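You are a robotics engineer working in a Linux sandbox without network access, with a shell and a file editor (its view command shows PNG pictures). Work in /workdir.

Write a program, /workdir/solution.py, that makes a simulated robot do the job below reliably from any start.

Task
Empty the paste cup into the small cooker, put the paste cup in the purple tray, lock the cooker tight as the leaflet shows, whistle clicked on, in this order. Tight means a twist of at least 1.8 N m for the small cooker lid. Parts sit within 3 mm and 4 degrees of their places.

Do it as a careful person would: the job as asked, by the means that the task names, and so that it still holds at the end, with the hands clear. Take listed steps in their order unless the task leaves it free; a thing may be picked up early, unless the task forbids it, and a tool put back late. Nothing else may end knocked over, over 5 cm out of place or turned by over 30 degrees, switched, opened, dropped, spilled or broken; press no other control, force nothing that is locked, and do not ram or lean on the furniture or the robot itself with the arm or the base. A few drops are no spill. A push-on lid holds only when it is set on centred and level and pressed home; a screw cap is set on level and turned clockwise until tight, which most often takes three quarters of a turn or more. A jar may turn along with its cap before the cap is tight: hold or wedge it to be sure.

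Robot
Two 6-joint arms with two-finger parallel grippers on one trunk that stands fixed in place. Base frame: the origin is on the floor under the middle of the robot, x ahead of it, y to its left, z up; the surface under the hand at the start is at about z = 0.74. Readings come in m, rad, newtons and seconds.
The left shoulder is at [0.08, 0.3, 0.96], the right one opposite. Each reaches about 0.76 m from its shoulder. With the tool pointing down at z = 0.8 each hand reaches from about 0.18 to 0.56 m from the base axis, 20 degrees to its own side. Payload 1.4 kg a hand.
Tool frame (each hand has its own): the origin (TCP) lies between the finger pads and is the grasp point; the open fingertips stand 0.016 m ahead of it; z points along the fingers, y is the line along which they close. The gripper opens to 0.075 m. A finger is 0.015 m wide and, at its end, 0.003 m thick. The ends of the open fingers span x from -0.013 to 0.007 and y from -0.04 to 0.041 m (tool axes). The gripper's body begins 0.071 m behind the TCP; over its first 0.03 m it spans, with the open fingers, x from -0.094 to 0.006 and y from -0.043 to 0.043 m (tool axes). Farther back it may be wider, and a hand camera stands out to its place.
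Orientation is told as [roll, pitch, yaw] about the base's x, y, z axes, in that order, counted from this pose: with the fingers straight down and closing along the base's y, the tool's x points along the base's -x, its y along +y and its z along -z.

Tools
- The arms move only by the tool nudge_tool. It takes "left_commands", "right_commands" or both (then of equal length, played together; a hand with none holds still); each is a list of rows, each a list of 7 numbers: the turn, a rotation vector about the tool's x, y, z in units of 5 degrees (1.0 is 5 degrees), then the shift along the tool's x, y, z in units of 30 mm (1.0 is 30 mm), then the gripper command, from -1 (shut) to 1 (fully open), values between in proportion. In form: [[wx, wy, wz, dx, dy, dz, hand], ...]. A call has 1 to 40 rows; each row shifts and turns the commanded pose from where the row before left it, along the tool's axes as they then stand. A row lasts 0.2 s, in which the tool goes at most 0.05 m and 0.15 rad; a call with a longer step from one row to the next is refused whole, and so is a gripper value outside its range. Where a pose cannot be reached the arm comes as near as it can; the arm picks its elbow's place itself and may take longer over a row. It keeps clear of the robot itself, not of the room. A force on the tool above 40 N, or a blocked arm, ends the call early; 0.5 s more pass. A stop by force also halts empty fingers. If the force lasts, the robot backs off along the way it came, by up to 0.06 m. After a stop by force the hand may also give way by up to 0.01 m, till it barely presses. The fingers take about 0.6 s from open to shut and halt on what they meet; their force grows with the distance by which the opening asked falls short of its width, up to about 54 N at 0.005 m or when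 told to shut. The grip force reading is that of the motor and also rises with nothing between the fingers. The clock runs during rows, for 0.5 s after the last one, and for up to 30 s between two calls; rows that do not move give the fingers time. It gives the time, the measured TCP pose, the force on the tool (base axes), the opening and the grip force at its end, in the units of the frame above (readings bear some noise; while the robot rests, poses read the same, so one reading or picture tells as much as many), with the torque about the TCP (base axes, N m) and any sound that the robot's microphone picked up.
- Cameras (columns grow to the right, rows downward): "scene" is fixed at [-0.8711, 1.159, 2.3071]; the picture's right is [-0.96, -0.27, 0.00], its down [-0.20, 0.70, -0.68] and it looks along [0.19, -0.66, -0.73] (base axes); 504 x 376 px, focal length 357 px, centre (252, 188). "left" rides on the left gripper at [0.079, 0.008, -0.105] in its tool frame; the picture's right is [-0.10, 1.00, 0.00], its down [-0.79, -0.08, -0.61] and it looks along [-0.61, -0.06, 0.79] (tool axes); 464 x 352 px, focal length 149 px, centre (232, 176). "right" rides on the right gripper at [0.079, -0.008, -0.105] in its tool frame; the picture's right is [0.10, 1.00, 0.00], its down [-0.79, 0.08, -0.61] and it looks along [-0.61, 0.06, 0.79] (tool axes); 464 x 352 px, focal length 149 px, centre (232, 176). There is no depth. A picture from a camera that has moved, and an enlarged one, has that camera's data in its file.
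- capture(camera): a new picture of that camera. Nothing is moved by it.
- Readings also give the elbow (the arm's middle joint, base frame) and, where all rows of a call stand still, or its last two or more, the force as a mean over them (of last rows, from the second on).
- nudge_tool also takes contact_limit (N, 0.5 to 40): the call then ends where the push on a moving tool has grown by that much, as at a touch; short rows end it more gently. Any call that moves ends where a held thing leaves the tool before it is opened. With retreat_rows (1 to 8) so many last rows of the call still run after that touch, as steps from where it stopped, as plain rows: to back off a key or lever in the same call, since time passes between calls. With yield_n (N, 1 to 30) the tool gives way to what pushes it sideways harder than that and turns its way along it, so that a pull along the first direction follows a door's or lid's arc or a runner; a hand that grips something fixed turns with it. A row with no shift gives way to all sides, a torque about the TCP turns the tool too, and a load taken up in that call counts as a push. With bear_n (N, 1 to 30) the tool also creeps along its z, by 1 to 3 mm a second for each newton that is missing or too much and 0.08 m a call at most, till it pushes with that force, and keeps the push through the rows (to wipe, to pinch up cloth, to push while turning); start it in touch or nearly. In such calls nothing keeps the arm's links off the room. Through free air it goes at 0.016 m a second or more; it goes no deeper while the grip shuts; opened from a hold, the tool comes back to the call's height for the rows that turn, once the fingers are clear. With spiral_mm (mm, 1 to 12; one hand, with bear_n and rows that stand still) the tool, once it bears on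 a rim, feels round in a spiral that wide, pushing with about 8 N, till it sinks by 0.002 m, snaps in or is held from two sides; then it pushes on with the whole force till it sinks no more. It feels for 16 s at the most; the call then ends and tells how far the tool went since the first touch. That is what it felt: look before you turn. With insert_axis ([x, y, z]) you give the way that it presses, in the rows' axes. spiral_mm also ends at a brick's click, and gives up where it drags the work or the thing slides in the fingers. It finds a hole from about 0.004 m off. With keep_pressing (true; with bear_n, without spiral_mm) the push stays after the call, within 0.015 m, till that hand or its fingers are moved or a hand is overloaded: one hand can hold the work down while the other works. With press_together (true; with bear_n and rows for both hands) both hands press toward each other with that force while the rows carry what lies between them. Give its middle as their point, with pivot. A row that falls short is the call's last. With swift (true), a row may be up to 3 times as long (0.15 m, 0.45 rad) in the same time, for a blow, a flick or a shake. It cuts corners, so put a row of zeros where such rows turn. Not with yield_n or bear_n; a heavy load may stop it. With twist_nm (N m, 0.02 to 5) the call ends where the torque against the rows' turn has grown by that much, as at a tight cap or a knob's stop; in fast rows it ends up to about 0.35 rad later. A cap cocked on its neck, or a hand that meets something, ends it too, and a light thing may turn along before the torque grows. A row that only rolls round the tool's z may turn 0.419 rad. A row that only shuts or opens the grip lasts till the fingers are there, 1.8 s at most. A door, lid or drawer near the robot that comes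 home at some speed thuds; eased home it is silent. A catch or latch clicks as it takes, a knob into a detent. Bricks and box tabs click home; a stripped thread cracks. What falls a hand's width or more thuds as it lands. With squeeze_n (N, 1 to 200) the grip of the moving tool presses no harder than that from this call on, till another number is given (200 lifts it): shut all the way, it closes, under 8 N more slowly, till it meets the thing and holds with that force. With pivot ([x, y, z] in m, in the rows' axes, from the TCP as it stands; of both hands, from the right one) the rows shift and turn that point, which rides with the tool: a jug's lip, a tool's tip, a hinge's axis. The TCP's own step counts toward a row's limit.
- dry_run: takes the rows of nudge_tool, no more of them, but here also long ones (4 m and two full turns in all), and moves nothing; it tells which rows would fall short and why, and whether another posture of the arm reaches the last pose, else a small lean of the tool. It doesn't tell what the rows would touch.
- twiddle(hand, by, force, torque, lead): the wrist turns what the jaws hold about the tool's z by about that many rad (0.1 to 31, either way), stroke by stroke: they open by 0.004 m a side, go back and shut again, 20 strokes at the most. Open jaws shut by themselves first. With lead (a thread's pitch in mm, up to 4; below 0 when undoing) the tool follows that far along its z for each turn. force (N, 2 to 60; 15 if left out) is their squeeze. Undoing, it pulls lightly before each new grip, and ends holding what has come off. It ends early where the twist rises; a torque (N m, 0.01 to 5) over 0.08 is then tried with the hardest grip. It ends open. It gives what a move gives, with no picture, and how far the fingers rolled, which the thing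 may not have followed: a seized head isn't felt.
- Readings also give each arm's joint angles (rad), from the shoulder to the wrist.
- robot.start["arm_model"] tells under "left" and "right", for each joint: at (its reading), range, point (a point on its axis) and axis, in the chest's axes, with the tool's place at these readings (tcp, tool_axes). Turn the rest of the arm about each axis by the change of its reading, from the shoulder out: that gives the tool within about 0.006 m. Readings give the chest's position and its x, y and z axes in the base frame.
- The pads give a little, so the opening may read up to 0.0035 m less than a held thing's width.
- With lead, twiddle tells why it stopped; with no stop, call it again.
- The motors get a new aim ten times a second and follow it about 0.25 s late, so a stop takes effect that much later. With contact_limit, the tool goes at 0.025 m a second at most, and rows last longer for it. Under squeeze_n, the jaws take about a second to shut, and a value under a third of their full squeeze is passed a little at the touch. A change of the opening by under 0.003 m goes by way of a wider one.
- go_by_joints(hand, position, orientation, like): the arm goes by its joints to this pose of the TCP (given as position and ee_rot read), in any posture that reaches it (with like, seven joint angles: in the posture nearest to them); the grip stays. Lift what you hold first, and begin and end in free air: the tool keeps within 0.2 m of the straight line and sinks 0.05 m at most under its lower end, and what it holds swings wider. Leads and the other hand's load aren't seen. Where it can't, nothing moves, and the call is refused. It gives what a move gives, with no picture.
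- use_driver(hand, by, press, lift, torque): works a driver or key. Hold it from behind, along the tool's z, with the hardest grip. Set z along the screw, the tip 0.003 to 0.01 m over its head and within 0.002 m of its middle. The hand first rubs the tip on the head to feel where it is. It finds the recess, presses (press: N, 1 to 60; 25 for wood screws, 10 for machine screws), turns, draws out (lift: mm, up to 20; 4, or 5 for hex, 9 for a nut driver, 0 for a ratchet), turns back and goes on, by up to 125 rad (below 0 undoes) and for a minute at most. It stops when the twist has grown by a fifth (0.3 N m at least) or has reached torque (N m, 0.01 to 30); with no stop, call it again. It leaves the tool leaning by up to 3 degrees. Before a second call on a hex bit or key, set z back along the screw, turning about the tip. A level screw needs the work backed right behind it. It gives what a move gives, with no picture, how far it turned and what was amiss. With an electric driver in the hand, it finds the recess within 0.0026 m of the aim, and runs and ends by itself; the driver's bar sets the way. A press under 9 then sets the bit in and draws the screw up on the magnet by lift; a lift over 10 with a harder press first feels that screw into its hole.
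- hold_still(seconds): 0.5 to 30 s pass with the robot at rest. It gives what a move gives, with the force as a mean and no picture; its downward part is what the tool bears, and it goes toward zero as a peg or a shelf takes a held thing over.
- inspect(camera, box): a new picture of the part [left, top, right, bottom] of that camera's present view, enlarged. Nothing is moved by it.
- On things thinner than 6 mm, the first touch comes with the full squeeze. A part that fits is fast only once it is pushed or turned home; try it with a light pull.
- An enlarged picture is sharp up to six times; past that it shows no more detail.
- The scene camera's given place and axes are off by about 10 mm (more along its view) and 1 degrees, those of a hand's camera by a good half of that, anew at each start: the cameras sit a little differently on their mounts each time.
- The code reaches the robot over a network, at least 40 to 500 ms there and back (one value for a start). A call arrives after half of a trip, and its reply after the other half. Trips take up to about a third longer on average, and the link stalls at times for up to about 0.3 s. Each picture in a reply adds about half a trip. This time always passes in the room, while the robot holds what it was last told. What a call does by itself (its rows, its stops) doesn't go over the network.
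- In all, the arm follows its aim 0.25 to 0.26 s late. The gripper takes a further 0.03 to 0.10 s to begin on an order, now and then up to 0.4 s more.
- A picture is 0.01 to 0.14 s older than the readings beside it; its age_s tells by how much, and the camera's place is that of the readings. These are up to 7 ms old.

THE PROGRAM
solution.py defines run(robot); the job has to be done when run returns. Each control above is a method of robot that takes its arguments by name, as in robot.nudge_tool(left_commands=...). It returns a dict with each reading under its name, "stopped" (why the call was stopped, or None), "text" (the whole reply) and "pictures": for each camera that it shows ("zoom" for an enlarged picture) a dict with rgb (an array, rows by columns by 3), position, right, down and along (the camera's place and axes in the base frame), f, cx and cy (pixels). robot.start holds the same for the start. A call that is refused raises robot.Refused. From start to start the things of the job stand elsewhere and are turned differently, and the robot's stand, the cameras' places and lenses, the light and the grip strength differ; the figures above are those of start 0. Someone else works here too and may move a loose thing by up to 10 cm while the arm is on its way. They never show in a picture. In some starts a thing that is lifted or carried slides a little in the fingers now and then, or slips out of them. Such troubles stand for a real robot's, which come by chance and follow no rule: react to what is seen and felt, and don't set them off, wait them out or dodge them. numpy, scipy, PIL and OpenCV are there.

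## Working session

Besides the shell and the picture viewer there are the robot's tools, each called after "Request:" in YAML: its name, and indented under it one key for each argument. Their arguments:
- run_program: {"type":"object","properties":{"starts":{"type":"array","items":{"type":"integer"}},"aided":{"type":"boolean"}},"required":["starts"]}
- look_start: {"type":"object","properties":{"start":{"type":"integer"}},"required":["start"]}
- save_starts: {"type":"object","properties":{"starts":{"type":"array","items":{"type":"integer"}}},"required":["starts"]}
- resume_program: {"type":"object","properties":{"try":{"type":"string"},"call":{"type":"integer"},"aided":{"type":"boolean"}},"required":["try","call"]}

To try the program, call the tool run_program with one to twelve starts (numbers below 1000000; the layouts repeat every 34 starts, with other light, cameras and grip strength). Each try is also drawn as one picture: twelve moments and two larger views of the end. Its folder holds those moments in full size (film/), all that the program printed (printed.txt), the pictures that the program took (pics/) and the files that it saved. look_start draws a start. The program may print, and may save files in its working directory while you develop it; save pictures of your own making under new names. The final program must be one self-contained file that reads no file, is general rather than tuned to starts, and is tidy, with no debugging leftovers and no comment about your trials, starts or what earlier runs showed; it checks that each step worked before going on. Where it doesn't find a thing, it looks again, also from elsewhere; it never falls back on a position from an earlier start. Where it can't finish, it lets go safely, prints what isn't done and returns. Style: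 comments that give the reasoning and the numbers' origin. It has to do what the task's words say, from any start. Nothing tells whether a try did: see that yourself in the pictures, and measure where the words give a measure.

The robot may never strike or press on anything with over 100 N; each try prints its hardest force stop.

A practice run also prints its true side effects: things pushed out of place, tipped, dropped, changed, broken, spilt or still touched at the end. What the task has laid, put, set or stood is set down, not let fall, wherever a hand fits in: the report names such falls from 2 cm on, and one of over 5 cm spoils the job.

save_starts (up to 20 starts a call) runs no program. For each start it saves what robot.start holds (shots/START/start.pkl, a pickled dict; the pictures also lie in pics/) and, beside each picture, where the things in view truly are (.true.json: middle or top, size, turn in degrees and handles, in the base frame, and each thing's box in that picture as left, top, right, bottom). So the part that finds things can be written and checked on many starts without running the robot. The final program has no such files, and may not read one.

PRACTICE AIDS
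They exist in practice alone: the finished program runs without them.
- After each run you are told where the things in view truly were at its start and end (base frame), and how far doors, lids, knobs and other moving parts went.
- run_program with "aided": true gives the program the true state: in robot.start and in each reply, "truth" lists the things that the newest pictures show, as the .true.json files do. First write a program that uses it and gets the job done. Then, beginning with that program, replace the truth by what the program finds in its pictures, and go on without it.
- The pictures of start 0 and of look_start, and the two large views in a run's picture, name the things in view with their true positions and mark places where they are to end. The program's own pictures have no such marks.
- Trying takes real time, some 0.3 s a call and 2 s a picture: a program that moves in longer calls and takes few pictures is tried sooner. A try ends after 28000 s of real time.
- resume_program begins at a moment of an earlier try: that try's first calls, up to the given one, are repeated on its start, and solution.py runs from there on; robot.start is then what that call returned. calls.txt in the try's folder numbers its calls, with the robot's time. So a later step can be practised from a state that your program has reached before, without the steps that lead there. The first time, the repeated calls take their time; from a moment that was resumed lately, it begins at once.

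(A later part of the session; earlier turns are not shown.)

```bash
cd /workdir; cat src/40_vision*
```

```text
# -------------------------------------------------------------------- vision

class Picture:
    """A hand camera's picture, its colour features, and the parts of it that the arms cover."""

    def __init__(self, data, arm, arms):
        self.arm, self.focal, self.centre = arm, data["f"], np.array([data["cx"], data["cy"]])
        rgb = data["rgb"].astype(np.float32)
        self.size = np.array(rgb.shape[1::-1])
        self.colour = cv2.GaussianBlur(rgb / 255, (0, 0), 0.7)
        # Log ratios of the channels do not change with brightness; the added 12 calms the noise in the dark.
        # Wood has red/blue near e^0.8 and red/green near e^0.45; a colour cast moves these by about 0.1.
        red, green, blue = np.moveaxis(np.log(cv2.GaussianBlur(rgb, (0, 0), 0.8) + 12), -1, 0)
        greenish, bright = green - (red + blue) / 2, np.maximum(np.maximum(red, green), blue)
        grey = np.clip((0.5 - np.hypot(red - blue, 1.7 * greenish)) / 0.35, 0, 1)
        yellow = (greenish - 0.1) / 0.2
        self.features = np.clip(np.dstack([
            grey, (blue - green - 0.08) / 0.25, yellow, np.maximum(grey, yellow), (red - green - 0.6) / 0.3,
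            (5.3 - bright) / 1.3, grey * (bright - 4.5) / 0.5, np.maximum(grey, (4.6 - bright) / 0.6), 0 * grey]), 0, 1)
        self.free = np.ones(rgb.shape[:2], np.uint8)
        for each in arms:
            for part in arm_parts(each, each.q, each.width)[:4 if each is arm else None]:
                self.cover(part, 0.002 if each is arm else 0.008)

    def cover(self, part, margin):
        corners = np.array(list(itertools.product((-0.75, 0.75), repeat=3)))
        points = (part[:, None, :3] + (part[:, None, 3:] + margin) * corners).reshape(-1, 3)
        pixels, depth = self.project(invert(self.arm.camera()), points)
        if (depth > 0.02).sum() > 2:
            cv2.fillConvexPoly(self.free, cv2.convexHull(pixels[depth > 0.02].astype(np.int32)), 0)

    def project(self, view, points):
        """Pixels and depths of points; `view` is their frame as seen from the camera."""
        points = place(view, points)
        depth = points[..., 2]
        return self.centre + self.focal * points[..., :2] / np.maximum(depth, 0.005)[..., None], depth

    def index(self, pixels):
        column, row = np.moveaxis(np.clip(pixels, 0, self.size - 1).astype(int), -1, 0)
        return row, column

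    def shows(self, pixels, masked=True):
        inside = ((pixels > 2) & (pixels < self.size - 2)).all(-1)
        return inside & (self.free[self.index(pixels)] > 0) if masked else inside

    def feature(self, pixels, which):
        return self.features[(*self.index(pixels), np.asarray(which, int))]

    def spot_score(self, view, spots):
        """How well the colours fit a thing at each of many places; zero where too little of it shows."""
        score, enough = 0, True
        for which, points, weight in spots:
            pixels, _ = self.project(view, points)
            shown = self.shows(pixels)
            score = score + weight * (self.feature(pixels, which) * shown).sum(-1) / np.maximum(shown.sum(-1), 1)
            enough = enough & (shown.mean(-1) > 0.55)
        return score * enough

    def contrast(self, view, rows, wide=1.0):
        """How much more of its feature lies inside each edge point than outside it."""
        step = rows[:, 3:6] * rows[:, 10:] * wide
        inner, outer = (self.project(view, rows[:, :3] + way * step)[0] for way in (-1, 1))
        change = length(self.colour[self.index(inner)] - self.colour[self.index(outer)])
        return self.feature(inner, rows[:, 9]) - self.feature(outer, rows[:, 9]) + np.minimum(change, 0.25)

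    def find_edges(self, view, rows, reach, count):
        """The clearest edges that cross the outline's normals within `reach` pixels.

        Gives the outline's pixels and normals, and for each edge its offset and a quality from 0 to 1.
        """
        pixels, _ = self.project(view, rows[:, :3])
        outward, along = (self.project(view, rows[:, :3] + 1e-4 * rows[:, k:k + 3])[0] - pixels for k in (3, 6))
        along = unit(along)
        normal = along[:, ::-1] * [1, -1]
        normal *= np.sign((normal * outward).sum(1))[:, None]
        way = np.arange(-reach - 2, reach + 2.01, 0.5)
        line = pixels[:, None] + way[:, None] * normal[:, None]
        # Three lines side by side calm the grain and blur the edges that run askew.
        colour = np.mean([cv2.remap(self.colour, (line + side * along[:, None] - 0.5).astype(np.float32), None,
                                    cv2.INTER_LINEAR, borderMode=cv2.BORDER_REPLICATE) for side in (-1.5, 0, 1.5)], 0)
        slope = length(colour[:, 2:] - colour[:, :-2])
        before, here, after = slope[:, 2:-4], slope[:, 3:-3], slope[:, 4:-2]
        feature = self.feature(line, rows[:, 9:10])
        likely = np.clip(0.35 + 0.25 * (rows[:, 9:10] == ANY) + 2 * (feature[:, :-8] - feature[:, 8:]), 0.1, 1)
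        quality = np.minimum(np.sqrt(here / 0.06), 1) * likely * (here >= np.maximum(before, after)) * (here > 0.015)
        offset = way[4:-4] + 0.25 * (before - after) / np.minimum(before - 2 * here + after, -1e-9)
        best = np.argsort(-quality, axis=1)[:, :count]
        return pixels, normal, *(np.take_along_axis(values, best, 1) for values in (offset, quality))

    def slopes(self, view, rows, normal):
        """How many pixels each outline point goes along its normal for small moves of the thing."""
        pixels, _ = self.project(view @ small_move(1e-6 * np.eye(7, 6)), rows[:, :3])
        return ((pixels[:6] - pixels[6]) * normal).sum(-1).T / 1e-6

    def noise(self, view, rows):
        """The expected miss of each outline point in pixels: edges are good to 0.3 px, and shapes to 0.3 mm."""
        return np.hypot(0.3, 0.0003 * self.focal / self.project(view, rows[:, :3])[1])


def nearest(offset, quality, guess, width):
    """For guessed offsets of the outline points: the edge that suits each best, and how well it does."""
    suits = quality * np.exp(-0.5 * ((offset - guess[..., None]) / width[:, None])**2)
    return offset[np.arange(len(offset)), suits.argmax(-1)], suits.max(-1)


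def adjoint(pose):
    """Turns a small move in the pose's own axes into spin and velocity at the base origin."""
    axes = pose[:3, :3]
    return np.hstack([screws(axes.T, origin(pose)), np.vstack([0 * axes, axes])])


def spread(tilt, yaw, sideways, height):
    """A pose's standard deviations, from degrees and mm."""
    return np.array([tilt * DEG, tilt * DEG, yaw * DEG, sideways / 1000, sideways / 1000, height / 1000])


def slip(swing, slide, firm=0.3):
    """Standard deviations in tool axes for a held thing, which mostly swings (degrees) and slides (mm) on the pads."""
    return np.r_[np.array([firm, 1, firm]) * swing * DEG, np.array([1, firm / 2, 1]) * slide / 1000]


DRIFT = 0.15 * DEG  # of a joint's error over a move of one rad, as the cameras measure it
EVIDENCE = 60.0  # the log likelihood of an outline that lies on clear edges all round
DOUBT = 5.0  # and what must be gained before a thing is believed to have shifted


class World:
    """What is known of the things and of the arms' errors: one Kalman filter.

    The motors' readings are off by degrees, but the things have known sizes and stand on a level table.
    So each picture tells both where a thing is and how the camera, and with it the hand, truly stands.
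    """

    def __init__(self, motors):
        self.robot, self.arms = motors.robot, motors.arms
        self.things = make_things()
        self.tray, self.pot, self.lid, self.cup, self.gasket, self.whistle, self.leaflet = self.things
        keys = [*self.things, *itertools.product(self.arms, ("joints", "foot", "mount"))]
        self.slot = {key: slice(6 * i, 6 * i + 6) for i, key in enumerate(keys)}
        self.cov = np.zeros((6 * len(keys), 6 * len(keys)))
        self.random = np.random.default_rng(0)
        self.lenses = motors.robot.start["pictures"]
        self.area = None  # corners of a part of the table that is known to be there
        for arm in self.arms:
            # The stated errors: 2 to 6 degrees for the hand, mostly from the wrist; about 5 mm and 0.5 degrees
            # for its camera. Yet the fingertips start only some millimetres off, so the errors cancel there.
            both = np.r_[self.slot[arm, "joints"], self.slot[arm, "foot"]]
            alone = np.r_[np.array([0.4, 1.0, 0.7, 3.2, 1.5, 3.0]) * DEG, spread(0.8, 0, 15, 8) + 1e-6]
            tip = (adjoint(invert(arm.tool())) @ self.motion(arm))[3:, both]
            self.cov[np.ix_(both, both)] = np.linalg.inv(np.diag(alone**-2) + tip.T @ tip / 0.0035**2)
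            self.loosen((arm, "mount"), spread(0.4, 0.4, 3.5, 6))

    def held(self, arm):
        return next((thing for thing in self.things if thing.parent is arm), None)

    def loosen(self, key, deviation):
        """Add to the uncertainty of a part of the state."""
        root = np.diag(deviation)
        if isinstance(key, Thing):
            root = adjoint(invert(key.pose)) @ root if key.holder() else root
            root[2] *= key.turns  # a round thing's spin neither shows nor matters
        self.cov[self.slot[key], self.slot[key]] += root @ root.T

    def put(self, thing, pose, deviation, parent=None):
        """Start a thing's estimate anew at a pose in the base frame."""
        thing.parent, thing.pose = parent, np.eye(4)
        thing.pose = invert(thing.world()) @ pose
        self.cov[self.slot[thing]] = self.cov[:, self.slot[thing]] = 0
        self.loosen(thing, deviation)

    def motion(self, body):
        """How an arm's tool or a thing moves with each number of the state."""
        motion = np.zeros((6, len(self.cov)))
        if isinstance(body, Arm):
            motion[:, self.slot[body, "joints"]] = body.screws()
            motion[:, self.slot[body, "foot"]] = adjoint(body.foot)
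        elif body is not None:
            motion = self.motion(body.parent)
            if body in self.slot:
                motion[:, self.slot[body]] = adjoint(body.world())
        return motion

    def view_motion(self, arm, thing):
        """How a thing moves before a camera with each number of the state, in the thing's own axes."""
        camera = self.motion(arm)
        camera[:, self.slot[arm, "mount"]] = adjoint(arm.camera())
        return adjoint(invert(thing.world())) @ (self.motion(thing) - camera)

    def view_cov(self, arm, thing):
        motion = self.view_motion(arm, thing)
        return motion @ self.cov @ motion.T

    def state(self):
        return [(arm.offset, arm.foot, arm.mount) for arm in self.arms], [thing.pose for thing in self.things]

    def set_state(self, state, change=None):
        change = np.zeros(len(self.cov)) if change is None else change
        for arm, (offset, foot, mount) in zip(self.arms, state[0]):
            offset = offset + change[self.slot[arm, "joints"]]
            arm.q, arm.offset = arm.q + offset - arm.offset, offset
            arm.foot = foot @ small_move(change[self.slot[arm, "foot"]])
            arm.mount = mount @ small_move(change[self.slot[arm, "mount"]])
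        for thing, pose in zip(self.things, state[1]):
            thing.pose = None if pose is None else pose @ small_move(change[self.slot[thing]])

    def visible(self, picture, thing, pose):
        """The outline rows of a thing at a pose that nothing hides, and their share of all rows."""
        eye = origin(picture.arm.camera())
        rows = thing.outline(place(invert(pose), eye[None])[0])
        pixels, depth = picture.project(invert(picture.arm.camera()) @ pose, rows[:, :3])
        shown = picture.shows(pixels, masked=bool(thing.solids)) & (depth > 0.02)
        points = place(pose, rows[:, :3])
        towards = (eye - points) / length(eye - points)[:, None]
        rays = points[:, None] + towards[:, None] * np.r_[0.006:0.06:0.004, 0.06:0.2:0.008][:, None]
        front = ((eye - rays) * towards[:, None]).sum(-1) > 0
        for other in self.things if thing.solids else ():
            if other.pose is not None and other not in (self.tray, self.leaflet):
                gap = other.distance(place(invert(pose if other is thing else other.world()), rays))
                shown &= ~(front & (gap < (-0.002 if other is thing else 0.001))).any(1)
        return rows[shown], shown.mean()

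    def match(self, picture, thing, pose, cov):
        """Search near a pose for the one whose outline lies on edges best. Gives it and its log likelihood."""
        values, axes = np.linalg.eigh(cov)
        scale, best = axes * np.sqrt(np.maximum(values, 0)), np.zeros(6)  # moves count in units of the expected error
        for scatter in (1.2, 0.3):
            moved = pose @ small_move(scale @ best)
            rows, share = self.visible(picture, thing, moved)
            if share < 0.2:
                return pose, 0.0
            view, rows = invert(picture.arm.camera()) @ moved, rows[::1 + len(rows) // 150]
            noise, slopes = picture.noise(view, rows), picture.slopes(view, rows, picture.find_edges(view, rows, 1, 1)[1])
            slopes = slopes @ scale
            reach = min(2.5 * scatter * length(slopes).max() + 3 * noise.max(), 60)
            offset, quality = picture.find_edges(view, rows, reach, 8)[2:]
            offset = offset + (slopes @ best)[:, None]
            # Many random starts are drawn onto the nearest edges, and the worse half is dropped each time.
            tries = best + scatter * np.insert(self.random.normal(size=(511, 6)), 0, 0, axis=0)
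            for count, wide in zip((128, 64, 32, 16, 8, 4, 2, 1), (5, 4, 3, 3, 2, 2, 1.6, 1.6)):
                width = wide * noise + 0.02 * (wide - 1.6) * reach
                target, suits = nearest(offset, quality, tries @ slopes.T, width)
                scores = EVIDENCE * suits.mean(1) - length(tries)**2 / 2
                keep = np.argsort(-scores)[:count]
                pull = slopes.T * (EVIDENCE / len(rows) * suits[keep] / width**2)[:, None]
                tries = np.linalg.solve(np.eye(6) + pull @ slopes, pull @ target[keep, :, None])[..., 0]
            best = tries[0]
        return pose @ small_move(scale @ best), scores.max()

    def fit(self, picture, thing, pose, least=(0.42, 0.08)):
        """Update the filter from the edges along a thing's outline at `pose`.

        Gives the share of the outline that fits; or zero, and changes nothing, if that share, or its
        product with the contrast, is below the `least`.
        """
        arm, state, change = picture.arm, self.state(), np.zeros(len(self.cov))
        rows, _ = self.visible(picture, thing, pose)
        view = invert(arm.camera()) @ pose
        if len(rows) < 14:
            return 0.0
        noise = picture.noise(view, rows)
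        for _ in range(3):
            pixels, normal, offset, quality = picture.find_edges(view, rows, 5 * noise.max(), 4)
            offset, suits = nearest(offset, quality, 0 * noise, 2 * noise)
            pixels = pixels + offset[:, None] * normal
            # Neighbouring points err alike, so a thing counts as 30 points at most, and all of its edges
            # may lie a little too far out together.
            weight = suits / noise**2 * min(1, 30 / len(rows))
            weights = np.diag(weight) - np.outer(weight, weight) / (weight.sum() + 1 / noise.mean()**2)
            for _ in range(2):
                view = invert(arm.camera()) @ thing.world()
                misses = ((pixels - picture.project(view, rows[:, :3])[0]) * normal).sum(1)
                slopes = picture.slopes(view, rows, normal) @ self.view_motion(arm, thing)
                gain = np.linalg.solve(np.eye(len(change)) + self.cov @ slopes.T @ weights @ slopes, self.cov)
                change = gain @ slopes.T @ weights @ (misses + slopes @ change)
                self.set_state(state, change)
            view = invert(arm.camera()) @ thing.world()
        # Body and handle must each fit, else a thing that was turned would pass for unchanged.
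        support, contrast = (suits > 0.05) & (abs(offset) < 2.5 * noise), picture.contrast(view, rows)
        far = (length(rows[:, :2]) > 0.095) & thing.turns
        fits = all(support[part].mean() > least[0] and support[part].mean() * contrast[part].mean() > least[1]
                   for part in (far, ~far) if part.sum() > 10)
        surprise = change @ np.linalg.pinv(self.cov, hermitian=True, rcond=1e-12) @ change
        self.note = [(round(support[part].mean(), 2), round(contrast[part].mean(), 2)) for part in (~far, far) if part.sum() > 10], round(surprise)
        if not fits or surprise > 40:  # six free numbers should give about 6
            self.set_state(state)
            return 0.0
        self.cov = (gain + gain.T) / 2
        return support.mean()

    def shoot(self, arm, box=None):
        reply = self.robot.capture(camera=arm.name) if box is None else self.robot.inspect(camera=arm.name, box=box)
        for each in self.arms:
            # The errors change somewhat with the posture, and a joint that has moved may lie elsewhere in its play.
            drift = DRIFT * np.sqrt(min(each.travel.max(), 1.5))
            self.loosen((each, "joints"), np.hypot(drift, 0.7 * np.minimum(each.travel, PLAY)))
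            each.travel = np.zeros(6)
        return Picture(next(iter(reply["pictures"].values())), arm, self.arms)

    def calibrate(self, arm):
        """Measure the camera's mount from the outline of the open fingers."""
        picture, fingers = self.shoot(arm, [116, 120, 348, 296]), make_fingers(arm)
        pose, _ = self.match(picture, fingers, fingers.world(), self.view_cov(arm, fingers))
        return self.fit(picture, fingers, pose)

    def frame(self, arm, things):
        """The part of a camera's view that holds some things, enlarged four times at the most."""
        lens = self.lenses[arm.name]
        points = np.vstack([place(invert(arm.camera()) @ thing.world(), thing.skin) for thing in things])
        pixels = [lens["cx"], lens["cy"]] + lens["f"] * points[:, :2] / np.maximum(points[:, 2:], 0.03)
        size = np.array(lens["rgb"].shape[1::-1])
        low, high = np.clip([pixels.min(0) - 14, pixels.max(0) + 14], 0, size)
        half = size * np.clip(((high - low) / size).max(), 0.25, 1) / 2
        middle = np.clip((low + high) / 2, half, size - half)
        return [int(corner) for corner in (*(middle - half), *(middle + half))]

    def track(self, picture, thing, slacks):
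        """Measure a thing close to where it is believed to be, allowing it each of some ever larger shifts.

        A larger shift is believed only if the outline then fits clearly better.
        """
        cov, options = self.cov, []
        for rank, slack in enumerate(slacks):
            self.cov = cov.copy()
            self.loosen(thing, slack)
            pose, score = self.match(picture, thing, thing.world(), self.view_cov(picture.arm, thing))
            options.append((score - DOUBT * rank, pose, self.cov))
        self.scores = [round(option[0] + DOUBT * rank) for rank, option in enumerate(options)]
        for _, pose, self.cov in sorted(options, key=lambda option: -option[0])[:1]:
            if self.fit(picture, thing, pose):
                return True
        self.cov = cov
        return False

    def floor(self, pose):
        """The height of the table or of the tray's floor under a pose."""
        inside = self.tray.pose is not None and (abs(origin(invert(self.tray.world()) @ pose)[:2]) < TRAY_HALF).all()
        return TABLE + TRAY_FLOOR * inside

    def candidates(self, picture, thing):
        """The few places at which the colours fit a thing best; close to its last place, if it has one."""
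        camera, xs, ys = picture.arm.camera(), np.arange(0.15, 0.85, 0.006), np.arange(-0.8, 0.75, 0.006)
        poses, eye = shift(xs[:, None], ys, TABLE + GASKET_REST * (thing is self.gasket)), origin(camera)
        # Seen more than about 50 degrees off the vertical, things are too flat to tell apart.
        near = length(origin(poses) - eye) < (1.6 if thing.edges else 2.2) * (eye[2] - TABLE)
        if thing.pose is not None:
            near &= length(origin(poses) - origin(thing.world())) < 0.25
        scores = np.zeros(near.shape, np.float32)
        scores[near] = picture.spot_score(invert(camera) @ poses[near], thing.spots)
        peaks = np.argwhere((scores == cv2.dilate(scores, np.ones((11, 11)))) & (scores > 0.2))
        found = []
        for i, j in sorted(peaks, key=lambda peak: -scores[tuple(peak)])[:8]:
            # The leaflet's drawings can look like the things, so what is seen against it does not count.
            top = origin(poses[i, j]) + [0, 0, 0 if thing.turns else thing.skin[:, 2].max()]
            sight = eye + (top - eye) * np.linspace(0.5, (eye[2] - TABLE) / (eye[2] - top[2]), 30)[:, None]
            if self.leaflet.pose is None or self.leaflet.distance(place(invert(self.leaflet.pose), sight)).min() > 0.002:
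                found.append((scores[i, j], poses[i, j]))
        return [pose for score, pose in found[:3] if score > found[0][0] - 0.25]

    def detect(self, picture, thing):
        """Search the whole picture for a thing and start its estimate anew. Most of it has to show."""
        before, camera = (thing.pose, thing.parent, self.cov.copy()), picture.arm.camera()
        # All else stands level on its floor, but the gasket may be on its posts, off them, or askew.
        rest = spread(1.5, 0, 0, 6) if thing is self.gasket else spread(0.2, 0, 0, 0.3)
        found = []
        for pose in self.candidates(picture, thing):
            if thing in (self.cup, self.whistle):
                pose = shift(*origin(pose)[:2], self.floor(pose))
            if thing.turns:
                turned = pose @ turn(2, np.arange(0, 360, 4) * DEG)
                outlines = [thing.outline(origin(eye)) for eye in invert(turned) @ camera]
                pose = turned[np.argmax([
                    picture.contrast(view, rows, 1.5) @ picture.shows(picture.project(view, rows[:, :3])[0])
                    for view, rows in zip(invert(camera) @ turned, outlines)])]
            self.put(thing, pose, np.zeros(6))
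            if not thing.edges:
                return True
            cov = self.view_cov(picture.arm, thing)
            cov[3:5], cov[:, 3:5] = 0, 0  # the search has already taken up the camera's sideways error
            cov += np.diag((rest + spread(0, 4, 12 if thing is self.tray else 7, 0))**2)
            matched, _ = self.match(picture, thing, pose, cov)
            rows, share = self.visible(picture, thing, matched)
            if share > 0.2:
                found.append((matched, picture.contrast(invert(camera) @ matched, rows).mean(), pose[2, 3]))
        pose, score, height = max(found, key=lambda each: each[1], default=(None, 0, 0))
        if score > (0.8 if thing is self.tray else 0.35):
            self.put(thing, upright(*origin(pose)[:2], height, heading(pose)), rest + spread(0, 10, 50, 0))
            rows, share = self.visible(picture, thing, pose)
            whole = share > 0.55 and (not thing.turns or (rows[:, 0] > 0.095).sum() > 14)
            # The best of a whole picture fits by chance to some degree, so a new find must fit well.
            if whole and self.fit(picture, thing, pose, (0.62, 0.22)):
                return True
        thing.pose, thing.parent, self.cov = before
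        return False

    def find(self, picture, thing):
        """Measure a thing if it is as it was or has shifted a little; else, if it should show, search for it."""
        if thing.pose is None:
            return self.detect(picture, thing)
        if thing.holder():
            return self.track(picture, thing, [slip(0.7, 0.3), slip(4, 3), slip(12, 9)])
        share = self.visible(picture, thing, thing.world())[1]
        slacks = [spread(0, 0.3, 0.4, 0), spread(0.5, 4, 5, 0.5)][:int(share > 0.2) + int(share > 0.45)]
        return self.track(picture, thing, slacks) or share > 0.45 and self.detect(picture, thing)
```

```bash
cd /workdir; cat src/50_plan*
```

```text
# ------------------------------------------------------------------ planning

ROOM = 0.010  # least clearance at the work, about twice the calibrated error of the hand
TRANSIT = 0.025  # least clearance on the way, where the soft arm strays more
SHY = 0.04  # more between the arms, since the robot's own guard halts them up to 6 cm apart
SLACK = 3.5 * DEG  # kept from the joints' limits, for friction lag and later corrections
RISE = np.array([0, 0.025, 0.06])  # every grasp and every place is entered from above, through these heights
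ALL_ROUND = np.arange(0, 360, 10) * DEG
SHELF = [Block((-0.3, 0.15), (-0.38, 0.38), 0, 0.93), Drum(0.06, 0, 2)]  # the robot's own shelf and mast

PUSH_POINT = np.array([-0.006, 0, 0.015])  # the shut fingertips' corner that meets a handle's side
PUSH_HEIGHT = {1: 0.078, -1: LID_SEAT + 0.022}  # on the pot's handle, and on the lid's
TWIST = 2.6  # N m; the 1.8 that are asked, and a margin for the joints' friction in the reading
LOCK_TURN = 36.5 * DEG  # from setting the lid on to its stop, where the handles are in line


class Hold:
    """How a thing is held.

    `tools` are tool poses in its frame, each with a merit. The jaws come with `opening` and stop at
    `width`. `allowed` is the error that the grasp bears, in mm: along the hand, along the jaws, and upward.
    """

    def __init__(self, tools, merit, opening, width, allowed, yaws=ALL_ROUND):
        self.tools = turn(2, yaws) @ tools[:, None]  # a round thing may be held from any side
        self.merit, self.opening, self.width = np.asarray(merit, float), opening, width
        self.allowed, self.yaws = allowed, yaws


class Goal:
    """Poses at which a thing may be set down, each with a merit, relative to the thing that is to bear it.

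    A close fit has an `entry`: the height above the seat at which the thing must be centred.
    """

    def __init__(self, support, poses, merit=0.0, entry=None):
        self.support, self.poses, self.merit, self.entry = support, poses, merit + np.zeros(len(poses)), entry

    def frame(self):
        return np.eye(4) if self.support is None else self.support.world()


def make_holds(world):
    """The hand leans outward, since that adds reach and brings the work into its camera's view."""
    cup, rim, lid, knob = (np.array(tilts) for tilts in (
        (25, 35, 45, 55), (38, 38, 26, 26, 46, 46), (20, 32, 8, -6, 20, 32, 8, 41), (40, 28, 48)))
    # The gasket is pinched across its section, the fingertips' lower corner level with its underside.
    corner = 0.016 * np.cos(rim * DEG) + 0.006 * np.sin(rim * DEG)
    sides, backward = np.array([1, -1] * 3), np.repeat([0, 1], 4)
    return {
        world.cup: Hold(hand(0, 0, 0.047, 0, cup * DEG), [0, 0, 0, 0], OPEN, 0.0535, (2, 3, 4)),
        world.gasket: Hold(hand(GASKET_RADIUS, -0.004 * sides, corner, sides * np.pi / 2, rim * DEG),
                           -abs(rim - 38) / 50, 0.03, 0.0068, (5, 2, 1.2)),
        # The lid is heavy, so it is held where the handle joins it.
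        world.lid: Hold(hand(0.105, 0, 0.031 + 0.002 * (lid > 40), np.pi * (1 - backward), lid * DEG),
                        -abs(lid - 20) / 80 - 0.15 * backward, 0.07, 0.0386, (3, 2, 2), yaws=np.zeros(1)),
        world.whistle: Hold(hand(0, 0, 0.02, 0, knob * DEG), -abs(knob - 40) / 50, 0.055, 0.0268, (1.2, 2.5, 2.5))}


def gap(solid, frame, parts):
    """The least distance from a solid or thing at a frame to each group of balls."""
    return (solid.distance(place(invert(frame), parts[..., :3])) - parts[..., 3]).min(-1)


def gap_between(parts, others):
    apart = cdist(parts.reshape(-1, 4)[:, :3], others[:, :3]) - others[:, 3]
    return (apart.min(1).reshape(parts.shape[:-1]) - parts[..., 3]).min(-1)


class Planner:
    """Chooses among sampled poses by reach and by clearance from all that is known to be there."""

    def __init__(self, world):
        self.world, self.arms, self.holds = world, world.arms, make_holds(world)

    def other(self, arm):
        return self.arms[arm is self.arms[0]]

    def bulk(self, arm, q):
        """An arm and what it holds, as balls."""
        parts, thing = arm_parts(arm, q, arm.width), self.world.held(arm)
        if thing:
            parts.append(balls(place(arm.tool(q) @ thing.pose, thing.skin), 0.004))
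        return np.concatenate(parts, -2)

    def clearance(self, arm, q, width, carried=None, grip=None, touch=(), others=None):
        """The room around an arm in each posture. Fingers and a carried thing may meet the things in `touch`."""
        parts = arm_parts(arm, q, width)
        if grip is not None:
            parts.insert(0, balls(place(arm.tool(q) @ grip, carried.skin), 0.0))
        fine, coarse = np.concatenate(parts[:-6], -2), np.concatenate(parts[-6:], -2)
        whole = np.concatenate(parts[:-3], -2)
        # Fingers go where they are sent more exactly than the wrist does, so they need less room.
        room = np.minimum(fine[..., 2].min(-1) + 0.022, (coarse[..., 2] - coarse[..., 3]).min(-1) - TRAY_FLOOR) - TABLE
        room = np.min([room, *(gap(solid, np.eye(4), whole) for solid in SHELF),
                       gap(Drum(0.07, 0, 1.1), shift(*arm.base[:2]), whole)], axis=0)
        for thing in self.world.things:
            if thing.pose is not None and thing is not carried and thing.holder() is None:
                room = np.minimum(room, gap(thing, thing.world(), coarse))
                if thing not in touch and (thing.parent or thing) not in touch:
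                    room = np.minimum(room, gap(thing, thing.world(), fine) + 0.005)
        if others is not None:
            room = np.minimum(room, gap_between(np.concatenate(parts, -2), others) - SHY)
        return room

    def rate(self, arm, tools, width, carried=None, grip=None, touch=(), others=None, need=ROOM):
        """Scores from 0 to 2 for moves, whose poses run along the first axis; minus infinity if impossible."""
        q = arm.solve(tools)
        slack, score = arm.slack(q).min(0), np.full(q.shape[1:-1], -np.inf)
        good = slack > SLACK
        if good.any():
            grip = None if grip is None else np.broadcast_to(grip, tools.shape)[:, good]
            room = self.clearance(arm, q[:, good], width, carried, grip, touch, others).min(0)
            score[good] = np.where(room > need, np.minimum(room / 0.022, 1), -np.inf)
            score[good] += np.minimum(slack[good] / (15 * DEG), 1) - 0.15 * abs(q[0, good, 4])
        return score

    def access(self, arm, thing, goal, tools=None):
        """For each of a goal's poses and each kind of hold: the best score, and its tool pose in the thing's frame."""
        hold = self.holds[thing]
        tools = hold.tools if tools is None else tools
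        moves = shift(z=RISE[:, None, None, None]) @ goal.frame() @ goal.poses[:, None, None] @ tools
        score = self.rate(arm, moves, hold.opening, thing, invert(tools), touch=(goal.support,))
        return score.max(-1) + goal.merit[:, None], tools[np.arange(len(tools)), score.argmax(-1)]

    def grasps(self, arm, thing):
        """For each kind of hold: the best score for a thing where it is, and that tool pose in its frame."""
        hold = self.holds[thing]
        moves = shift(z=RISE[:, None, None]) @ thing.world() @ hold.tools
        score = self.rate(arm, moves, hold.opening, thing, touch=(thing.parent,))
        return score.max(-1), hold.tools[np.arange(len(score)), score.argmax(-1)]

    def transfer(self, thing, goal, pour=False):
        """The best arm and hold to take a thing to a goal: (score, arm, tool pose in the thing's frame)."""
        hold, options = self.holds[thing], []
        for arm in self.arms:
            score, tools = self.grasps(arm, thing)
            for kind in np.flatnonzero(np.isfinite(score)):
                end = self.access(arm, thing, goal, hold.tools[kind][None])[0].max(initial=-np.inf)
                if pour:  # a cup that cannot go straight on to the tray will be set down for the other arm
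                    end = self.pour(arm, invert(tools[kind]))[0] + max(0.5 * end, -0.3)
                options.append((score[kind] + hold.merit[kind] + end, arm, tools[kind]))
        return max(options, key=lambda option: option[0], default=(-np.inf, None, None))

    def room_at(self, thing, poses):
        """How far a thing would stand from all others at each of some poses; the tray does not count."""
        skins = balls(place(poses, thing.skin), 0.0)
        return np.min([gap(each, each.world(), skins) for each in self.world.things
                       if each not in (thing, self.world.tray) and each.pose is not None and not each.holder()], axis=0)

    def free_places(self, thing):
        """Places on the table with room for a thing, the nearer the better."""
        world, count = self.world, 300 if thing.turns else 40
        x, y, yaw = world.random.uniform([*world.area[0], 0], [*world.area[1], 2 * np.pi], (10 * count, 3)).T
        spots = upright(x, y, TABLE, yaw)
        # A place is beside the tray, or for a small thing well inside it.
        outside = (abs(place(invert(world.tray.world()) @ spots, thing.skin)[..., :2]) - TRAY_HALF).max(-1)
        inside = (outside.max(1) < -0.03) & (thing is world.whistle)
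        spots[inside, 2, 3] += TRAY_FLOOR
        spots = spots[(inside | (outside.min(1) > 0.015)) & (self.room_at(thing, spots) > 0.02)][:count]
        return Goal(None, spots, -length(origin(spots) - origin(thing.world())))

    def stopover(self, thing, goal):
        """Free places to set a thing down for a new grasp, from which some hold leads on to the goal."""
        places = self.free_places(thing)
        merit = np.full(len(places.poses), -np.inf)
        for arm in self.arms:
            onward = self.access(arm, thing, goal)[0].max(0, initial=-np.inf) + self.holds[thing].merit
            good = np.isfinite(onward)
            if good.any():
                here = self.access(arm, thing, places, self.holds[thing].tools[good])[0]
                merit = np.maximum(merit, (here + onward[good]).max(1))
        return Goal(None, places.poses[np.isfinite(merit)], merit[np.isfinite(merit)])

    def tray_places(self):
        """Places for the cup, the better the more room they leave at the things that are handled later."""
        world, (x, y) = self.world, TRAY_HALF - 0.047
        poses = shift(np.linspace(-x, x, 4)[:, None], np.linspace(-y, y, 7), TRAY_FLOOR).reshape(-1, 4, 4)
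        spots = world.tray.world() @ poses
        room = self.room_at(world.cup, spots)
        good = (room > 0.012) & (length((origin(spots) - origin(world.gasket.world()))[:, :2]) > GASKET_RADIUS)
        return Goal(world.tray, poses[good], 10 * np.minimum(room[good], 0.06) - 0.6)

    def pour(self, arm, grip):
        """The best way to tip the held cup over the pot: (score, the cup's poses in the pot's frame)."""
        pot, cup = self.world.pot, self.world.cup
        angle = np.arange(0, 141, 10)[:, None, None] * DEG
        # The lip stays 1 cm short of the pot's axis, as the paste leaves it with some speed.
        tipped = turn(2, ALL_ROUND[:, None]) @ shift(-0.01) @ turn(1, angle) @ shift(-0.028, 0, -0.072) @ turn(2, ALL_ROUND)
        above = pot.world() @ shift(z=0.165) @ tipped @ invert(grip)
        tipped = tipped[:, arm.slack(arm.solve(above[[0, 5, 11]])).min(0) > -5 * DEG]
        if tipped.shape[1] == 0:
            return -np.inf, None
        # It is as low as it can be with cup and hand 15 mm above the plane of the rim.
        body = np.vstack([*hand_parts(self.holds[cup].width), balls(place(grip, cup.skin), 0.0)])
        height = POT_TOP + 0.015 - (place(tipped @ invert(grip), body[:, :3])[..., 2] - body[:, 3]).min(-1)
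        tipped = shift(z=height) @ tipped
        q = arm.solve(pot.world() @ tipped @ invert(grip))
        slack = np.minimum.accumulate(arm.slack(q))
        smooth = abs(np.diff(q, axis=0, prepend=q[:1])).max(-1) < 35 * DEG
        room = self.clearance(arm, q, self.holds[cup].width, cup, grip)
        count = np.logical_and.accumulate((slack > 2.5 * DEG) & smooth & (room > ROOM)).sum(0)
        # The paste runs from 55 degrees on and is out by 110; more tilt clears the last of it.
        score = np.where(count > 11, 0.3 * (count - 12) + np.minimum(slack[11] / (10 * DEG), 1), -np.inf)
        score -= 12 * (height[6:12].max(0) - 0.16)
        best = np.argmax(score)
        return score[best], tipped[:count[best], best]

    def push_poses(self, pot, way, angles, radius, skew, tilt):
        """Tool poses that push, the pot's handle anticlockwise (way 1) or the lid's clockwise (way -1)."""
        tip = turn(2, angles) @ shift(radius, -way * 0.014, PUSH_HEIGHT[way]) @ turn(2, -angles)
        return pot @ tip @ hand(0, 0, 0, way * np.pi / 2 + skew, tilt) @ shift(*-PUSH_POINT)

    def pushers(self, pot):
        """Two arms that can push the handles together, as (arm, way, radius, skew, tilt) each; or None."""
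        # With less than 55 degrees of tilt, the wide root of the fingers would meet the other handle.
        skew, tilt = (v.ravel() * DEG for v in np.meshgrid(np.arange(-40, 41, 10), (58, 64)))
        best = -np.inf, None
        for (holder, pusher), radius in itertools.product((self.arms, self.arms[::-1]), (0.195, 0.175, 0.155)):
            ranked = []
            for arm, way, angles in ((holder, 1, [-9, -9, 3]), (pusher, -1, [38, 38, -5])):
                poses = self.push_poses(pot, way, np.array(angles)[:, None] * DEG, radius, skew, tilt)
                poses[0] = shift(z=0.04) @ poses[0]
                score = self.rate(arm, poses, 0.0, touch=(self.world.pot, self.world.lid)) - abs(skew) - abs(tilt - 58 * DEG)
                force = way * pot[:3, 1] * 1.3 * TWIST / radius
                ranked.append([(score[i], (arm, way, radius, skew[i], tilt[i]), q) for i, q in enumerate(arm.solve(poses[2]))
                               if np.isfinite(score[i]) and arm.slack(q + arm.deflection(q, force, PUSH_POINT)) > 0])
            for a, b in itertools.product(*ranked):
                score = a[0] + b[0] + 20 * (radius - 0.195)
                if score > best[0] and gap_between(np.vstack(arm_parts(holder, a[2], 0.0)[2:]),
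                                                   np.vstack(arm_parts(pusher, b[2], 0.0))) > 0.008:
                    best = score, [a[1], b[1]]
        return best[1]

    def aside(self, arm):
        """A posture high on the arm's own side, with anything that it holds upright."""
        thing = self.world.held(arm)
        if thing is None:
            return arm.solve(hand(0.3, 0.48 * arm.side, 1.08, 35 * DEG * arm.side, 20 * DEG))
        x, z, yaw = (v.ravel() for v in np.meshgrid((0.32, 0.4, 0.48), (0.86, 0.92, 0.98), ALL_ROUND))
        tools = upright(x, 0.52 * arm.side, z, yaw) @ invert(thing.pose)
        score = self.rate(arm, tools[None], arm.width, thing, thing.pose, need=TRANSIT)
        return arm.solve(tools[np.argmax(score + z)])

    def line(self, arm, goal):
        """Joint angles for a straight move of the tool."""
        step = difference(arm.tool(), goal)
        parts = np.linspace(0, 1, int(max(length(step[3:]) / 0.004, length(step[:3]) / 0.03)) + 2)[1:]
        path = arm.solve(arm.tool() @ small_move(parts[:, None] * step))
        if arm.slack(path[-1]) < -0.5 * DEG or abs(np.diff([arm.q, *path], axis=0)).max() > 15 * DEG:
            raise Trouble("a straight move is out of reach")
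        return path

    def route(self, arm, goal, detours=True):
        """A free joint path to a posture: direct if possible, else by one or two points higher up; or None."""
        carried = self.world.held(arm)
        grip, others = carried and carried.pose, self.bulk(self.other(arm), self.other(arm).q)

        def room(q):
            return self.clearance(arm, q, max(arm.width, arm.opening), carried, grip, others=others)

        def leg(a, b):
            path = np.linspace(a, b, int(abs(b - a) @ [25, 25, 20, 10, 10, 4]) + 2)
            if carried is self.world.cup:  # it has to stay upright
                poses = arm.tool(path) @ grip
                path = arm.solve(upright(*origin(poses).T, heading(poses)) @ invert(grip))
                if arm.slack(path).min() < DEG or abs(np.diff(path, axis=0)).max() > 25 * DEG:
                    return None
            # Near its ends a path needs no more room than they have themselves.
            away = [length(origin(arm.tool(path)) - origin(arm.tool(end))) for end in (arm.q, goal)]
            need = np.minimum(TRANSIT, np.minimum(*(own - 0.002 + 0.15 * far for own, far in zip(ends, away))))
            return path if (room(path) > need).all() else None

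        ends = room(np.array([arm.q, goal]))
        if ends[1] < 0.3 * ROOM or arm.slack(goal) < 0:
            return None
        direct = leg(arm.q, goal)
        if direct is not None or not detours:
            return direct
        for scatter in (0.2, 0.5):
            share = self.world.random.uniform(-0.1, 1.1, (400, 1))
            points = arm.q + share * (goal - arm.q) + self.world.random.normal(size=(400, 6)) * scatter - [0, 0.25, 0, 0, 0, 0]
            points = points[arm.slack(points) > SLACK]
            points = points[room(points) > TRANSIT + 0.01]
            legs = [[], []]
            for point in sorted(points, key=lambda point: length(point - arm.q) + length(goal - point))[:50]:
                there, onward = leg(arm.q, point), leg(point, goal)
                if there is not None and onward is not None:
                    return np.vstack([there, onward])
                for found, path in zip(legs, (there, onward)):
                    found += [] if path is None else [path]
            for there, onward in itertools.product(legs[0][:6], legs[1][:6]):
                between = leg(there[-1], onward[0])
                if between is not None:
                    return np.vstack([there, between, onward])
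        return None

    def viewpoints(self, arm, points, distance, slant, others=None):
        """A few unlike postures from which a camera sees some points, best first, clear of the balls `others`.

        `distance` and `slant` (from the vertical) are those that the line of sight should have.
        """
        middle = (points.min(0) + points.max(0)) / 2
        bearing = np.arctan2(*(middle - arm.base)[1::-1])
        yaw, tilt, far, aside = (v.ravel() for v in np.meshgrid(
            bearing + np.arange(-100, 101, 20) * DEG, np.arange(-5, 56, 10) * DEG, (0.8, 1, 1.25, 1.55), (-0.5, 0, 0.5)))
        # The part of the picture that the fingers leave free is centred 8 degrees off the tool's z.
        sight = vectors(-0.14, aside, 1)
        sight *= (far * distance / length(sight))[:, None]
        tools = hand(*middle, yaw, tilt) @ shift(*-(origin(arm.mount) + sight).T)
        score = self.rate(arm, tools[None], arm.width, others=others, need=TRANSIT)
        good = np.isfinite(score)
        if not good.any():
            return []
        eyes, seen = origin(tools[good] @ arm.mount)[:, None], place(invert(tools[good] @ arm.mount), points)
        shown = (abs(seen[..., 0]) < 1.3 * seen[..., 2]) & (abs(seen[..., 1] / seen[..., 2] + 0.62) < 0.5)
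        rays = points - eyes
        for *centre, radius in () if others is None else others[others[:, 3] > 0.005]:
            along = np.clip(((centre - eyes) * rays).sum(-1) / length(rays)**2, 0, 1)
            shown &= length(eyes + along[..., None] * rays - centre) > radius + 0.008
        steep = np.arccos((eyes[:, 0, 2] - middle[2]) / (far[good] * distance))
        score = (0.2 * score - abs(np.log(far)) - 0.3 * abs(aside))[good] + 4 * shown.mean(1) - 5 * (steep - slant)**2
        postures, order = [], np.argsort(-score)
        for q in arm.solve(tools[good][order[score[order] > score.max() - 0.8]]):
            if all(length(q - better) > 0.4 for better in postures):
                postures.append(q)
        return postures[:8]
```

```bash
cd /workdir; cat src/60_hands*
```

```text
# ------------------------------------------------------------ looking, handling

# Places of the left hand (x, y, z, tilt) from which its camera looks over the table; the right one's are mirrored.
LOOKOUTS = [(0.33, 0.3, 1.08, 20), (0.35, 0.1, 1.05, 18), (0.44, 0.42, 1.0, 12), (0.42, 0.2, 1.02, 12),
            (0.5, 0.15, 0.99, 32), (0.5, 0.45, 0.99, 32), (0.28, 0.45, 1.04, 5), (0.28, 0.1, 1.04, 5)]
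HOVER = 0.012  # a thing is lined up this far above its first touch; the hand's height scatters by up to 6 mm
BEYOND = 0.004  # and it is lowered this much too far, so that it surely touches


def lookout(arm, x, y, z, tilt):
    return arm.solve(hand(x, y * arm.side, z, 0, tilt * DEG))


def gauge(tool, ahead, aside, up):
    """Turns a miss into multiples of what is allowed (mm): level along the hand, along its jaws, and upward."""
    jaws = tool[:3, 1]
    return np.array([np.cross(jaws, [0, 0, 1]) / ahead, jaws / aside, [0, 0, 1 / up]]) * 1000


class Hands:
    """Looks, grasps and set-downs, each checked before the next begins."""

    def __init__(self, robot):
        self.motors = Motors(robot)
        self.world = World(self.motors)
        self.plan = Planner(self.world)
        self.arms = self.motors.arms

    def travel(self, arm, *postures):
        """Go to the first of some postures to which the way is direct, or failing that, to which there is any."""
        for detours, q in [(False, q) for q in postures] + [(True, q) for q in postures[:2]]:
            if abs(q - arm.q).max() < 1.5 * DEG:
                return
            path = self.plan.route(arm, q, detours)
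            if path is not None:
                return self.motors.follow({arm: path}, 0.65 if self.world.held(arm) else 1.0)
        raise Trouble("no free way was found")

    def straight(self, arm, tool, pace=0.3):
        self.motors.follow({arm: self.plan.line(arm, tool)}, pace)

    def rise(self, arm, height, pace=0.3):
        """Lift the hand straight up, as far toward a height as the arm can."""
        tools = shift(z=np.linspace(height, 0, 9)) @ arm.tool()
        self.straight(arm, tools[np.argmax(arm.slack(arm.solve(tools)) > min(DEG, arm.slack(arm.q) - 1e-6))], pace)

    def park(self, arm):
        self.travel(arm, self.plan.aside(arm))

    def make_way(self, arm, *postures):
        """Park the other arm if it is near this one's way through some postures."""
        other = self.plan.other(arm)
        way = np.vstack([np.linspace(a, b, 6)[1:] for a, b in zip((arm.q, *postures), postures)])
        if gap_between(self.plan.bulk(arm, way), self.plan.bulk(other, other.q)).min() < 0.06:
            self.park(other)

    def settle(self, arm, point, goal, allowed):
        """Bring a point of the tool to a place; `allowed` is a gauge for the miss.

        Friction leaves each joint about 0.25 degrees off. The wrist has the shortest lever, so it does
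        the fine work, and the shoulder moves only for what the wrist cannot do.
        """
        for _ in range(4):
            miss = allowed @ (goal - place(arm.tool(), point[None])[0])
            if abs(miss).max() < 1:
                return
            slopes = allowed @ arm.jacobian(arm.q, point)
            for joints in ([3, 4], [1, 3, 4]):
                change = np.zeros(6)
                change[joints] = np.linalg.lstsq(slopes[:, joints], miss, rcond=None)[0]
                if abs(miss - slopes @ change).max() < 0.8:
                    break
            self.motors.adjust(arm, np.clip(change, -2 * DEG, 2 * DEG) * (abs(change) > 0.1 * DEG))

    def see(self, arm, *things):
        """Measure things in one enlarged picture; gives those that were found."""
        picture = self.world.shoot(arm, self.world.frame(arm, things))
        return [thing for thing in things if self.world.find(picture, thing)]

    def scan(self, arm):
        """Measure all the loose things that a camera shows; gives those that were found."""
        world, picture = self.world, self.world.shoot(arm)
        if world.leaflet.pose is None:
            world.detect(picture, world.leaflet)
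        return [thing for thing in world.things
                if thing.edges and not thing.hidden and not thing.holder() and world.find(picture, thing)]

    def search(self, things):
        """Look over the table from one place after another until all the things have been seen."""
        wanted = {thing for thing in things if not thing.holder()}
        for spot, arm in itertools.product(LOOKOUTS, self.arms[::-1]):
            if wanted and not self.world.held(arm):
                try:
                    self.make_way(arm, lookout(arm, *spot))
                    self.travel(arm, lookout(arm, *spot))
                except Trouble:
                    continue
                wanted -= set(self.scan(arm))
        if wanted:
            raise Trouble("not found: " + ", ".join(sorted(thing.name for thing in wanted)))

    def look_at(self, thing):
        """Look down on a thing with the nearest empty hand, and give that arm."""
        free = [arm for arm in self.arms if not self.world.held(arm)]
        arm = min(free, key=lambda arm: length(arm.base - origin(thing.world())))
        views = self.plan.viewpoints(arm, place(thing.world(), thing.skin), 0.2 + 0.6 * thing.size, 15 * DEG)
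        self.make_way(arm, arm.q, *views[:1])
        self.travel(arm, *views)
        if thing not in self.scan(arm):
            raise Trouble("the %s is not where it was" % thing.name)
        return arm

    def gripped(self, arm, thing):
        """The jaws show a thing's width to within the give of the pads, a sixth of it or 2.5 mm."""
        width = self.plan.holds[thing].width
        return abs(arm.width - width) < max(0.0025, width / 6)

    def check_grip(self, arm, thing):
        if not self.gripped(arm, thing):
            raise Trouble("the %s is not in the hand" % thing.name)

    def unmoved(self, thing, before):
        step = difference(before, thing.world())
        return length(step[3:]) < 0.02 and abs(step[2]) < 10 * DEG * thing.turns + np.pi * (not thing.turns)

    def grasp_pose(self, thing, tool):
        """A grasp in the base frame, raised if the fingertips would dig into the table or clamp the pot's rim."""
        pose = thing.world() @ tool
        floor = origin(self.world.pot.world())[2] + POT_TOP + 0.001 if thing.parent is self.world.pot else self.world.floor(pose)
        tips = place(pose, np.array([[0.0056, 0, 0.016], [-0.0044, 0, 0.016]]))
        return shift(z=max(0, floor - tips[:, 2].min())) @ pose

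    def pick(self, arm, thing, tool):
        """Grasp a thing with the tool at a pose in its frame, and lift it. Does nothing if it has been moved."""
        world, hold, before = self.world, self.plan.holds[thing], thing.world()
        high = arm.solve(shift(z=np.array([0.11, 0.09, 0.075, RISE[-1]])) @ before @ tool)
        high = high[np.argmax(np.r_[arm.slack(high[:-1]) > SLACK, True])]
        self.make_way(arm, high, arm.solve(before @ tool))
        arm.opening = hold.opening
        self.travel(arm, high)
        # From high up the thing shows whole; the second look, close by, leaves little way to err on.
        for height in (thing.skin[:, 2].max() - tool[2, 3] + 0.03, 0):
            if thing not in (self.scan(arm) if height else self.see(arm, thing)):
                raise Trouble("the %s is not where it was" % thing.name)
            if not self.unmoved(thing, before):
                return self.rise(arm, 0.04 * (not height))
            self.straight(arm, shift(z=height) @ self.grasp_pose(thing, tool))
        pose = self.grasp_pose(thing, tool)
        self.settle(arm, np.zeros(3), origin(pose), gauge(pose, *hold.allowed))
        self.motors.jaws(arm, 0.0)
        self.check_grip(arm, thing)
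        # Shutting centres the thing between the pads; otherwise it stays as it stood.
        grip = invert(arm.tool()) @ thing.world()
        grip = shift(y=-(grip @ tool)[1, 3]) @ grip
        world.put(thing, arm.tool() @ grip, slip(1.8, 1, firm=0.6), arm)
        self.bear(thing)
        world.loosen((arm, "joints"), 0.2 * abs(arm.sag(arm.q)))  # the links bend a little too, which no motor reads
        self.rise(arm, RISE[-1], 0.25)
        self.check_grip(arm, thing)

    def watch(self, arm, points, postures):
        """Go to the first of some postures, and post the other hand to see some points meanwhile. Gives that arm."""
        self.make_way(arm, *postures)
        self.travel(arm, postures[0])
        other = self.plan.other(arm)
        views = self.plan.viewpoints(other, points, 0.27, 42 * DEG, np.vstack(self.plan.bulk(arm, postures)))
        if views:
            self.travel(other, *views)
        return other

    def aim(self, arm, thing, goal):
        """The best of a goal's poses for a thing as it is now held, relative to the goal's support."""
        yaws = turn(2, self.plan.holds[thing].yaws)
        score, tools = self.plan.access(arm, thing, goal, (yaws @ invert(thing.pose))[None])
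        if not np.isfinite(score).any():
            return None
        best = score[:, 0].argmax()
        return goal.poses[best] @ tools[best, 0] @ thing.pose

    def carry(self, thing, make_goal):
        """Carry a held thing high over its goal and make sure that this is still there. Gives goal, seat and watcher."""
        arm = thing.holder()
        if thing is not self.world.lid:
            self.see(arm, thing)
        for _ in range(3):
            goal = make_goal()
            seat = self.aim(arm, thing, goal)
            if seat is None:
                raise Trouble("the %s cannot be brought to its place as it is held" % thing.name)
            before = goal.frame() @ seat
            points = place(before, thing.skin)
            if goal.support:
                points = np.vstack([points, place(goal.frame(), goal.support.skin)])
            postures = arm.solve(shift(z=np.array([RISE[-1] - 0.01, 0])) @ before @ invert(thing.pose))
            watcher = self.watch(arm, points, postures)
            if goal.support not in [None, *self.scan(watcher)] and goal.support not in self.scan(arm):
                raise Trouble("the %s is not where it was" % goal.support.name)
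            after = goal.frame() @ seat
            free = goal.entry is not None or self.plan.room_at(thing, after[None]) > 0.005
            if free and length(origin(after - before)) < 0.02:
                return goal, seat, watcher
        raise Trouble("the place for the %s keeps changing" % thing.name)

    def lower(self, thing, goal, seat, watcher):
        """Line a held thing up over its seat by sight, and lower it until it touches."""
        arm, exact, before = thing.holder(), goal.entry is not None, goal.frame() @ seat
        eyes = [watcher] if thing is self.world.lid else [watcher, arm]  # a hand sees its lid at too flat an angle
        for looks in range(5 if exact else 1):
            self.check_grip(arm, thing)
            if looks:
                seen = {each for eye in eyes for each in self.see(eye, goal.support, thing)}
                if len(seen) < 2 or length(origin(goal.frame() @ seat - before)) > 0.02:
                    raise Trouble("the %s could not be lined up" % thing.name)
            else:
                self.see(eyes[-1], thing)
            # The thing hovers on the arc along which the shoulder will lower it.
            point = origin(thing.pose)
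            q = arm.solve(shift(z=goal.entry or 0.0) @ goal.frame() @ seat @ invert(thing.pose))
            arc = arm.jacobian(q, point)[:, 1]
            hover = arm.tool(q + SHOULDER * HOVER / arc[2])
            # It may miss that arc by 0.8 mm, a step of the sticky wrist, and be 7 mm off along it.
            allowed = np.array([[1, 0, -arc[0] / arc[2]], [0, 1, -arc[1] / arc[2]], [0, 0, 0.12]]) / 0.0008
            miss = abs(allowed @ origin(hover @ thing.pose - thing.world())).max()
            askew = length(difference(arm.tool(), hover)[:3]) > 2 * DEG
            if looks and miss < 1.15 + 0.15 * looks and not askew:
                break
            if miss > 6 or askew or not looks:
                self.straight(arm, hover, 0.25)
            if exact:
                self.settle(arm, point, origin(hover @ thing.pose), allowed)
        self.motors.sink(arm, point, origin(thing.world() - goal.frame() @ seat)[2] + BEYOND)

    def bear(self, thing):
        """Take up a held thing's weight with the next move."""
        thing.holder().load = np.r_[thing.weight, place(thing.pose, thing.centre)[0]]

    def press(self, thing, force):
        """Hand a held thing's weight over to its seat and press it down with some force more."""
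        self.motors.lean(thing.holder(), np.r_[-force, origin(thing.pose)])

    def release(self, thing, support):
        """Let go of a thing that stands, and draw the hand away upward."""
        world, arm, pose = self.world, thing.holder(), thing.world()
        arm.load = np.zeros(4)
        self.motors.jaws(arm, self.plan.holds[thing].opening)
        if support in (None, world.tray):
            world.put(thing, upright(*origin(pose)[:2], world.floor(pose), heading(pose)), spread(0.3, 3, 4, 0.5))
        else:
            world.put(thing, pose, spread(2, 2, 2, 2), support)
        self.rise(arm, 0.08, 0.4)

    def set_down(self, thing, make_goal):
        """Set a held thing down on the table or in the tray."""
        self.lower(thing, *self.carry(thing, make_goal))
        self.press(thing, 0.3)
        self.release(thing, None)

    def free_hands(self, keep=None):
        for thing in self.world.things:
            if thing.holder() and thing is not keep:
                self.set_down(thing, lambda: self.plan.free_places(thing))

    def fetch(self, thing, make_goal):
        """Get a thing into a hand that can bring it to a goal, setting it down for a new grasp if need be."""
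        self.free_hands(keep=thing)
        for _ in range(5):
            if thing.holder():
                if self.aim(thing.holder(), thing, make_goal()) is not None:
                    return
                stopover = self.plan.stopover(thing, make_goal())
                self.set_down(thing, lambda: stopover)
                self.look_at(thing)
            score, arm, tool = self.plan.transfer(thing, make_goal())
            if not np.isfinite(score):
                score, arm, tool = self.plan.transfer(thing, self.plan.stopover(thing, make_goal()))
            if not np.isfinite(score):
                raise Trouble("no grasp leads on with the %s" % thing.name)
            self.pick(arm, thing, tool)
        raise Trouble("the %s could not be fetched" % thing.name)

    def recover(self, needed):
        """After a trouble: note what is still held, draw both hands back, and look for the things needed next."""
        for arm in self.arms:
            thing = self.world.held(arm)
            if thing and self.gripped(arm, thing):
                self.bear(thing)
            else:
                if thing:  # there is no telling where it fell
                    thing.pose = thing.parent = thing = None
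                arm.load = np.zeros(4)
                if arm.opening == 0 and arm.width > 0.002:
                    self.motors.jaws(arm, min(arm.width + 0.02, OPEN))
            if self.plan.clearance(arm, arm.q, arm.width, thing, thing and thing.pose) < TRANSIT:
                self.rise(arm, 0.06)
        for arm in sorted(self.arms, key=lambda arm: self.world.held(arm) is not None):
            self.park(arm)
        self.search(needed)
```

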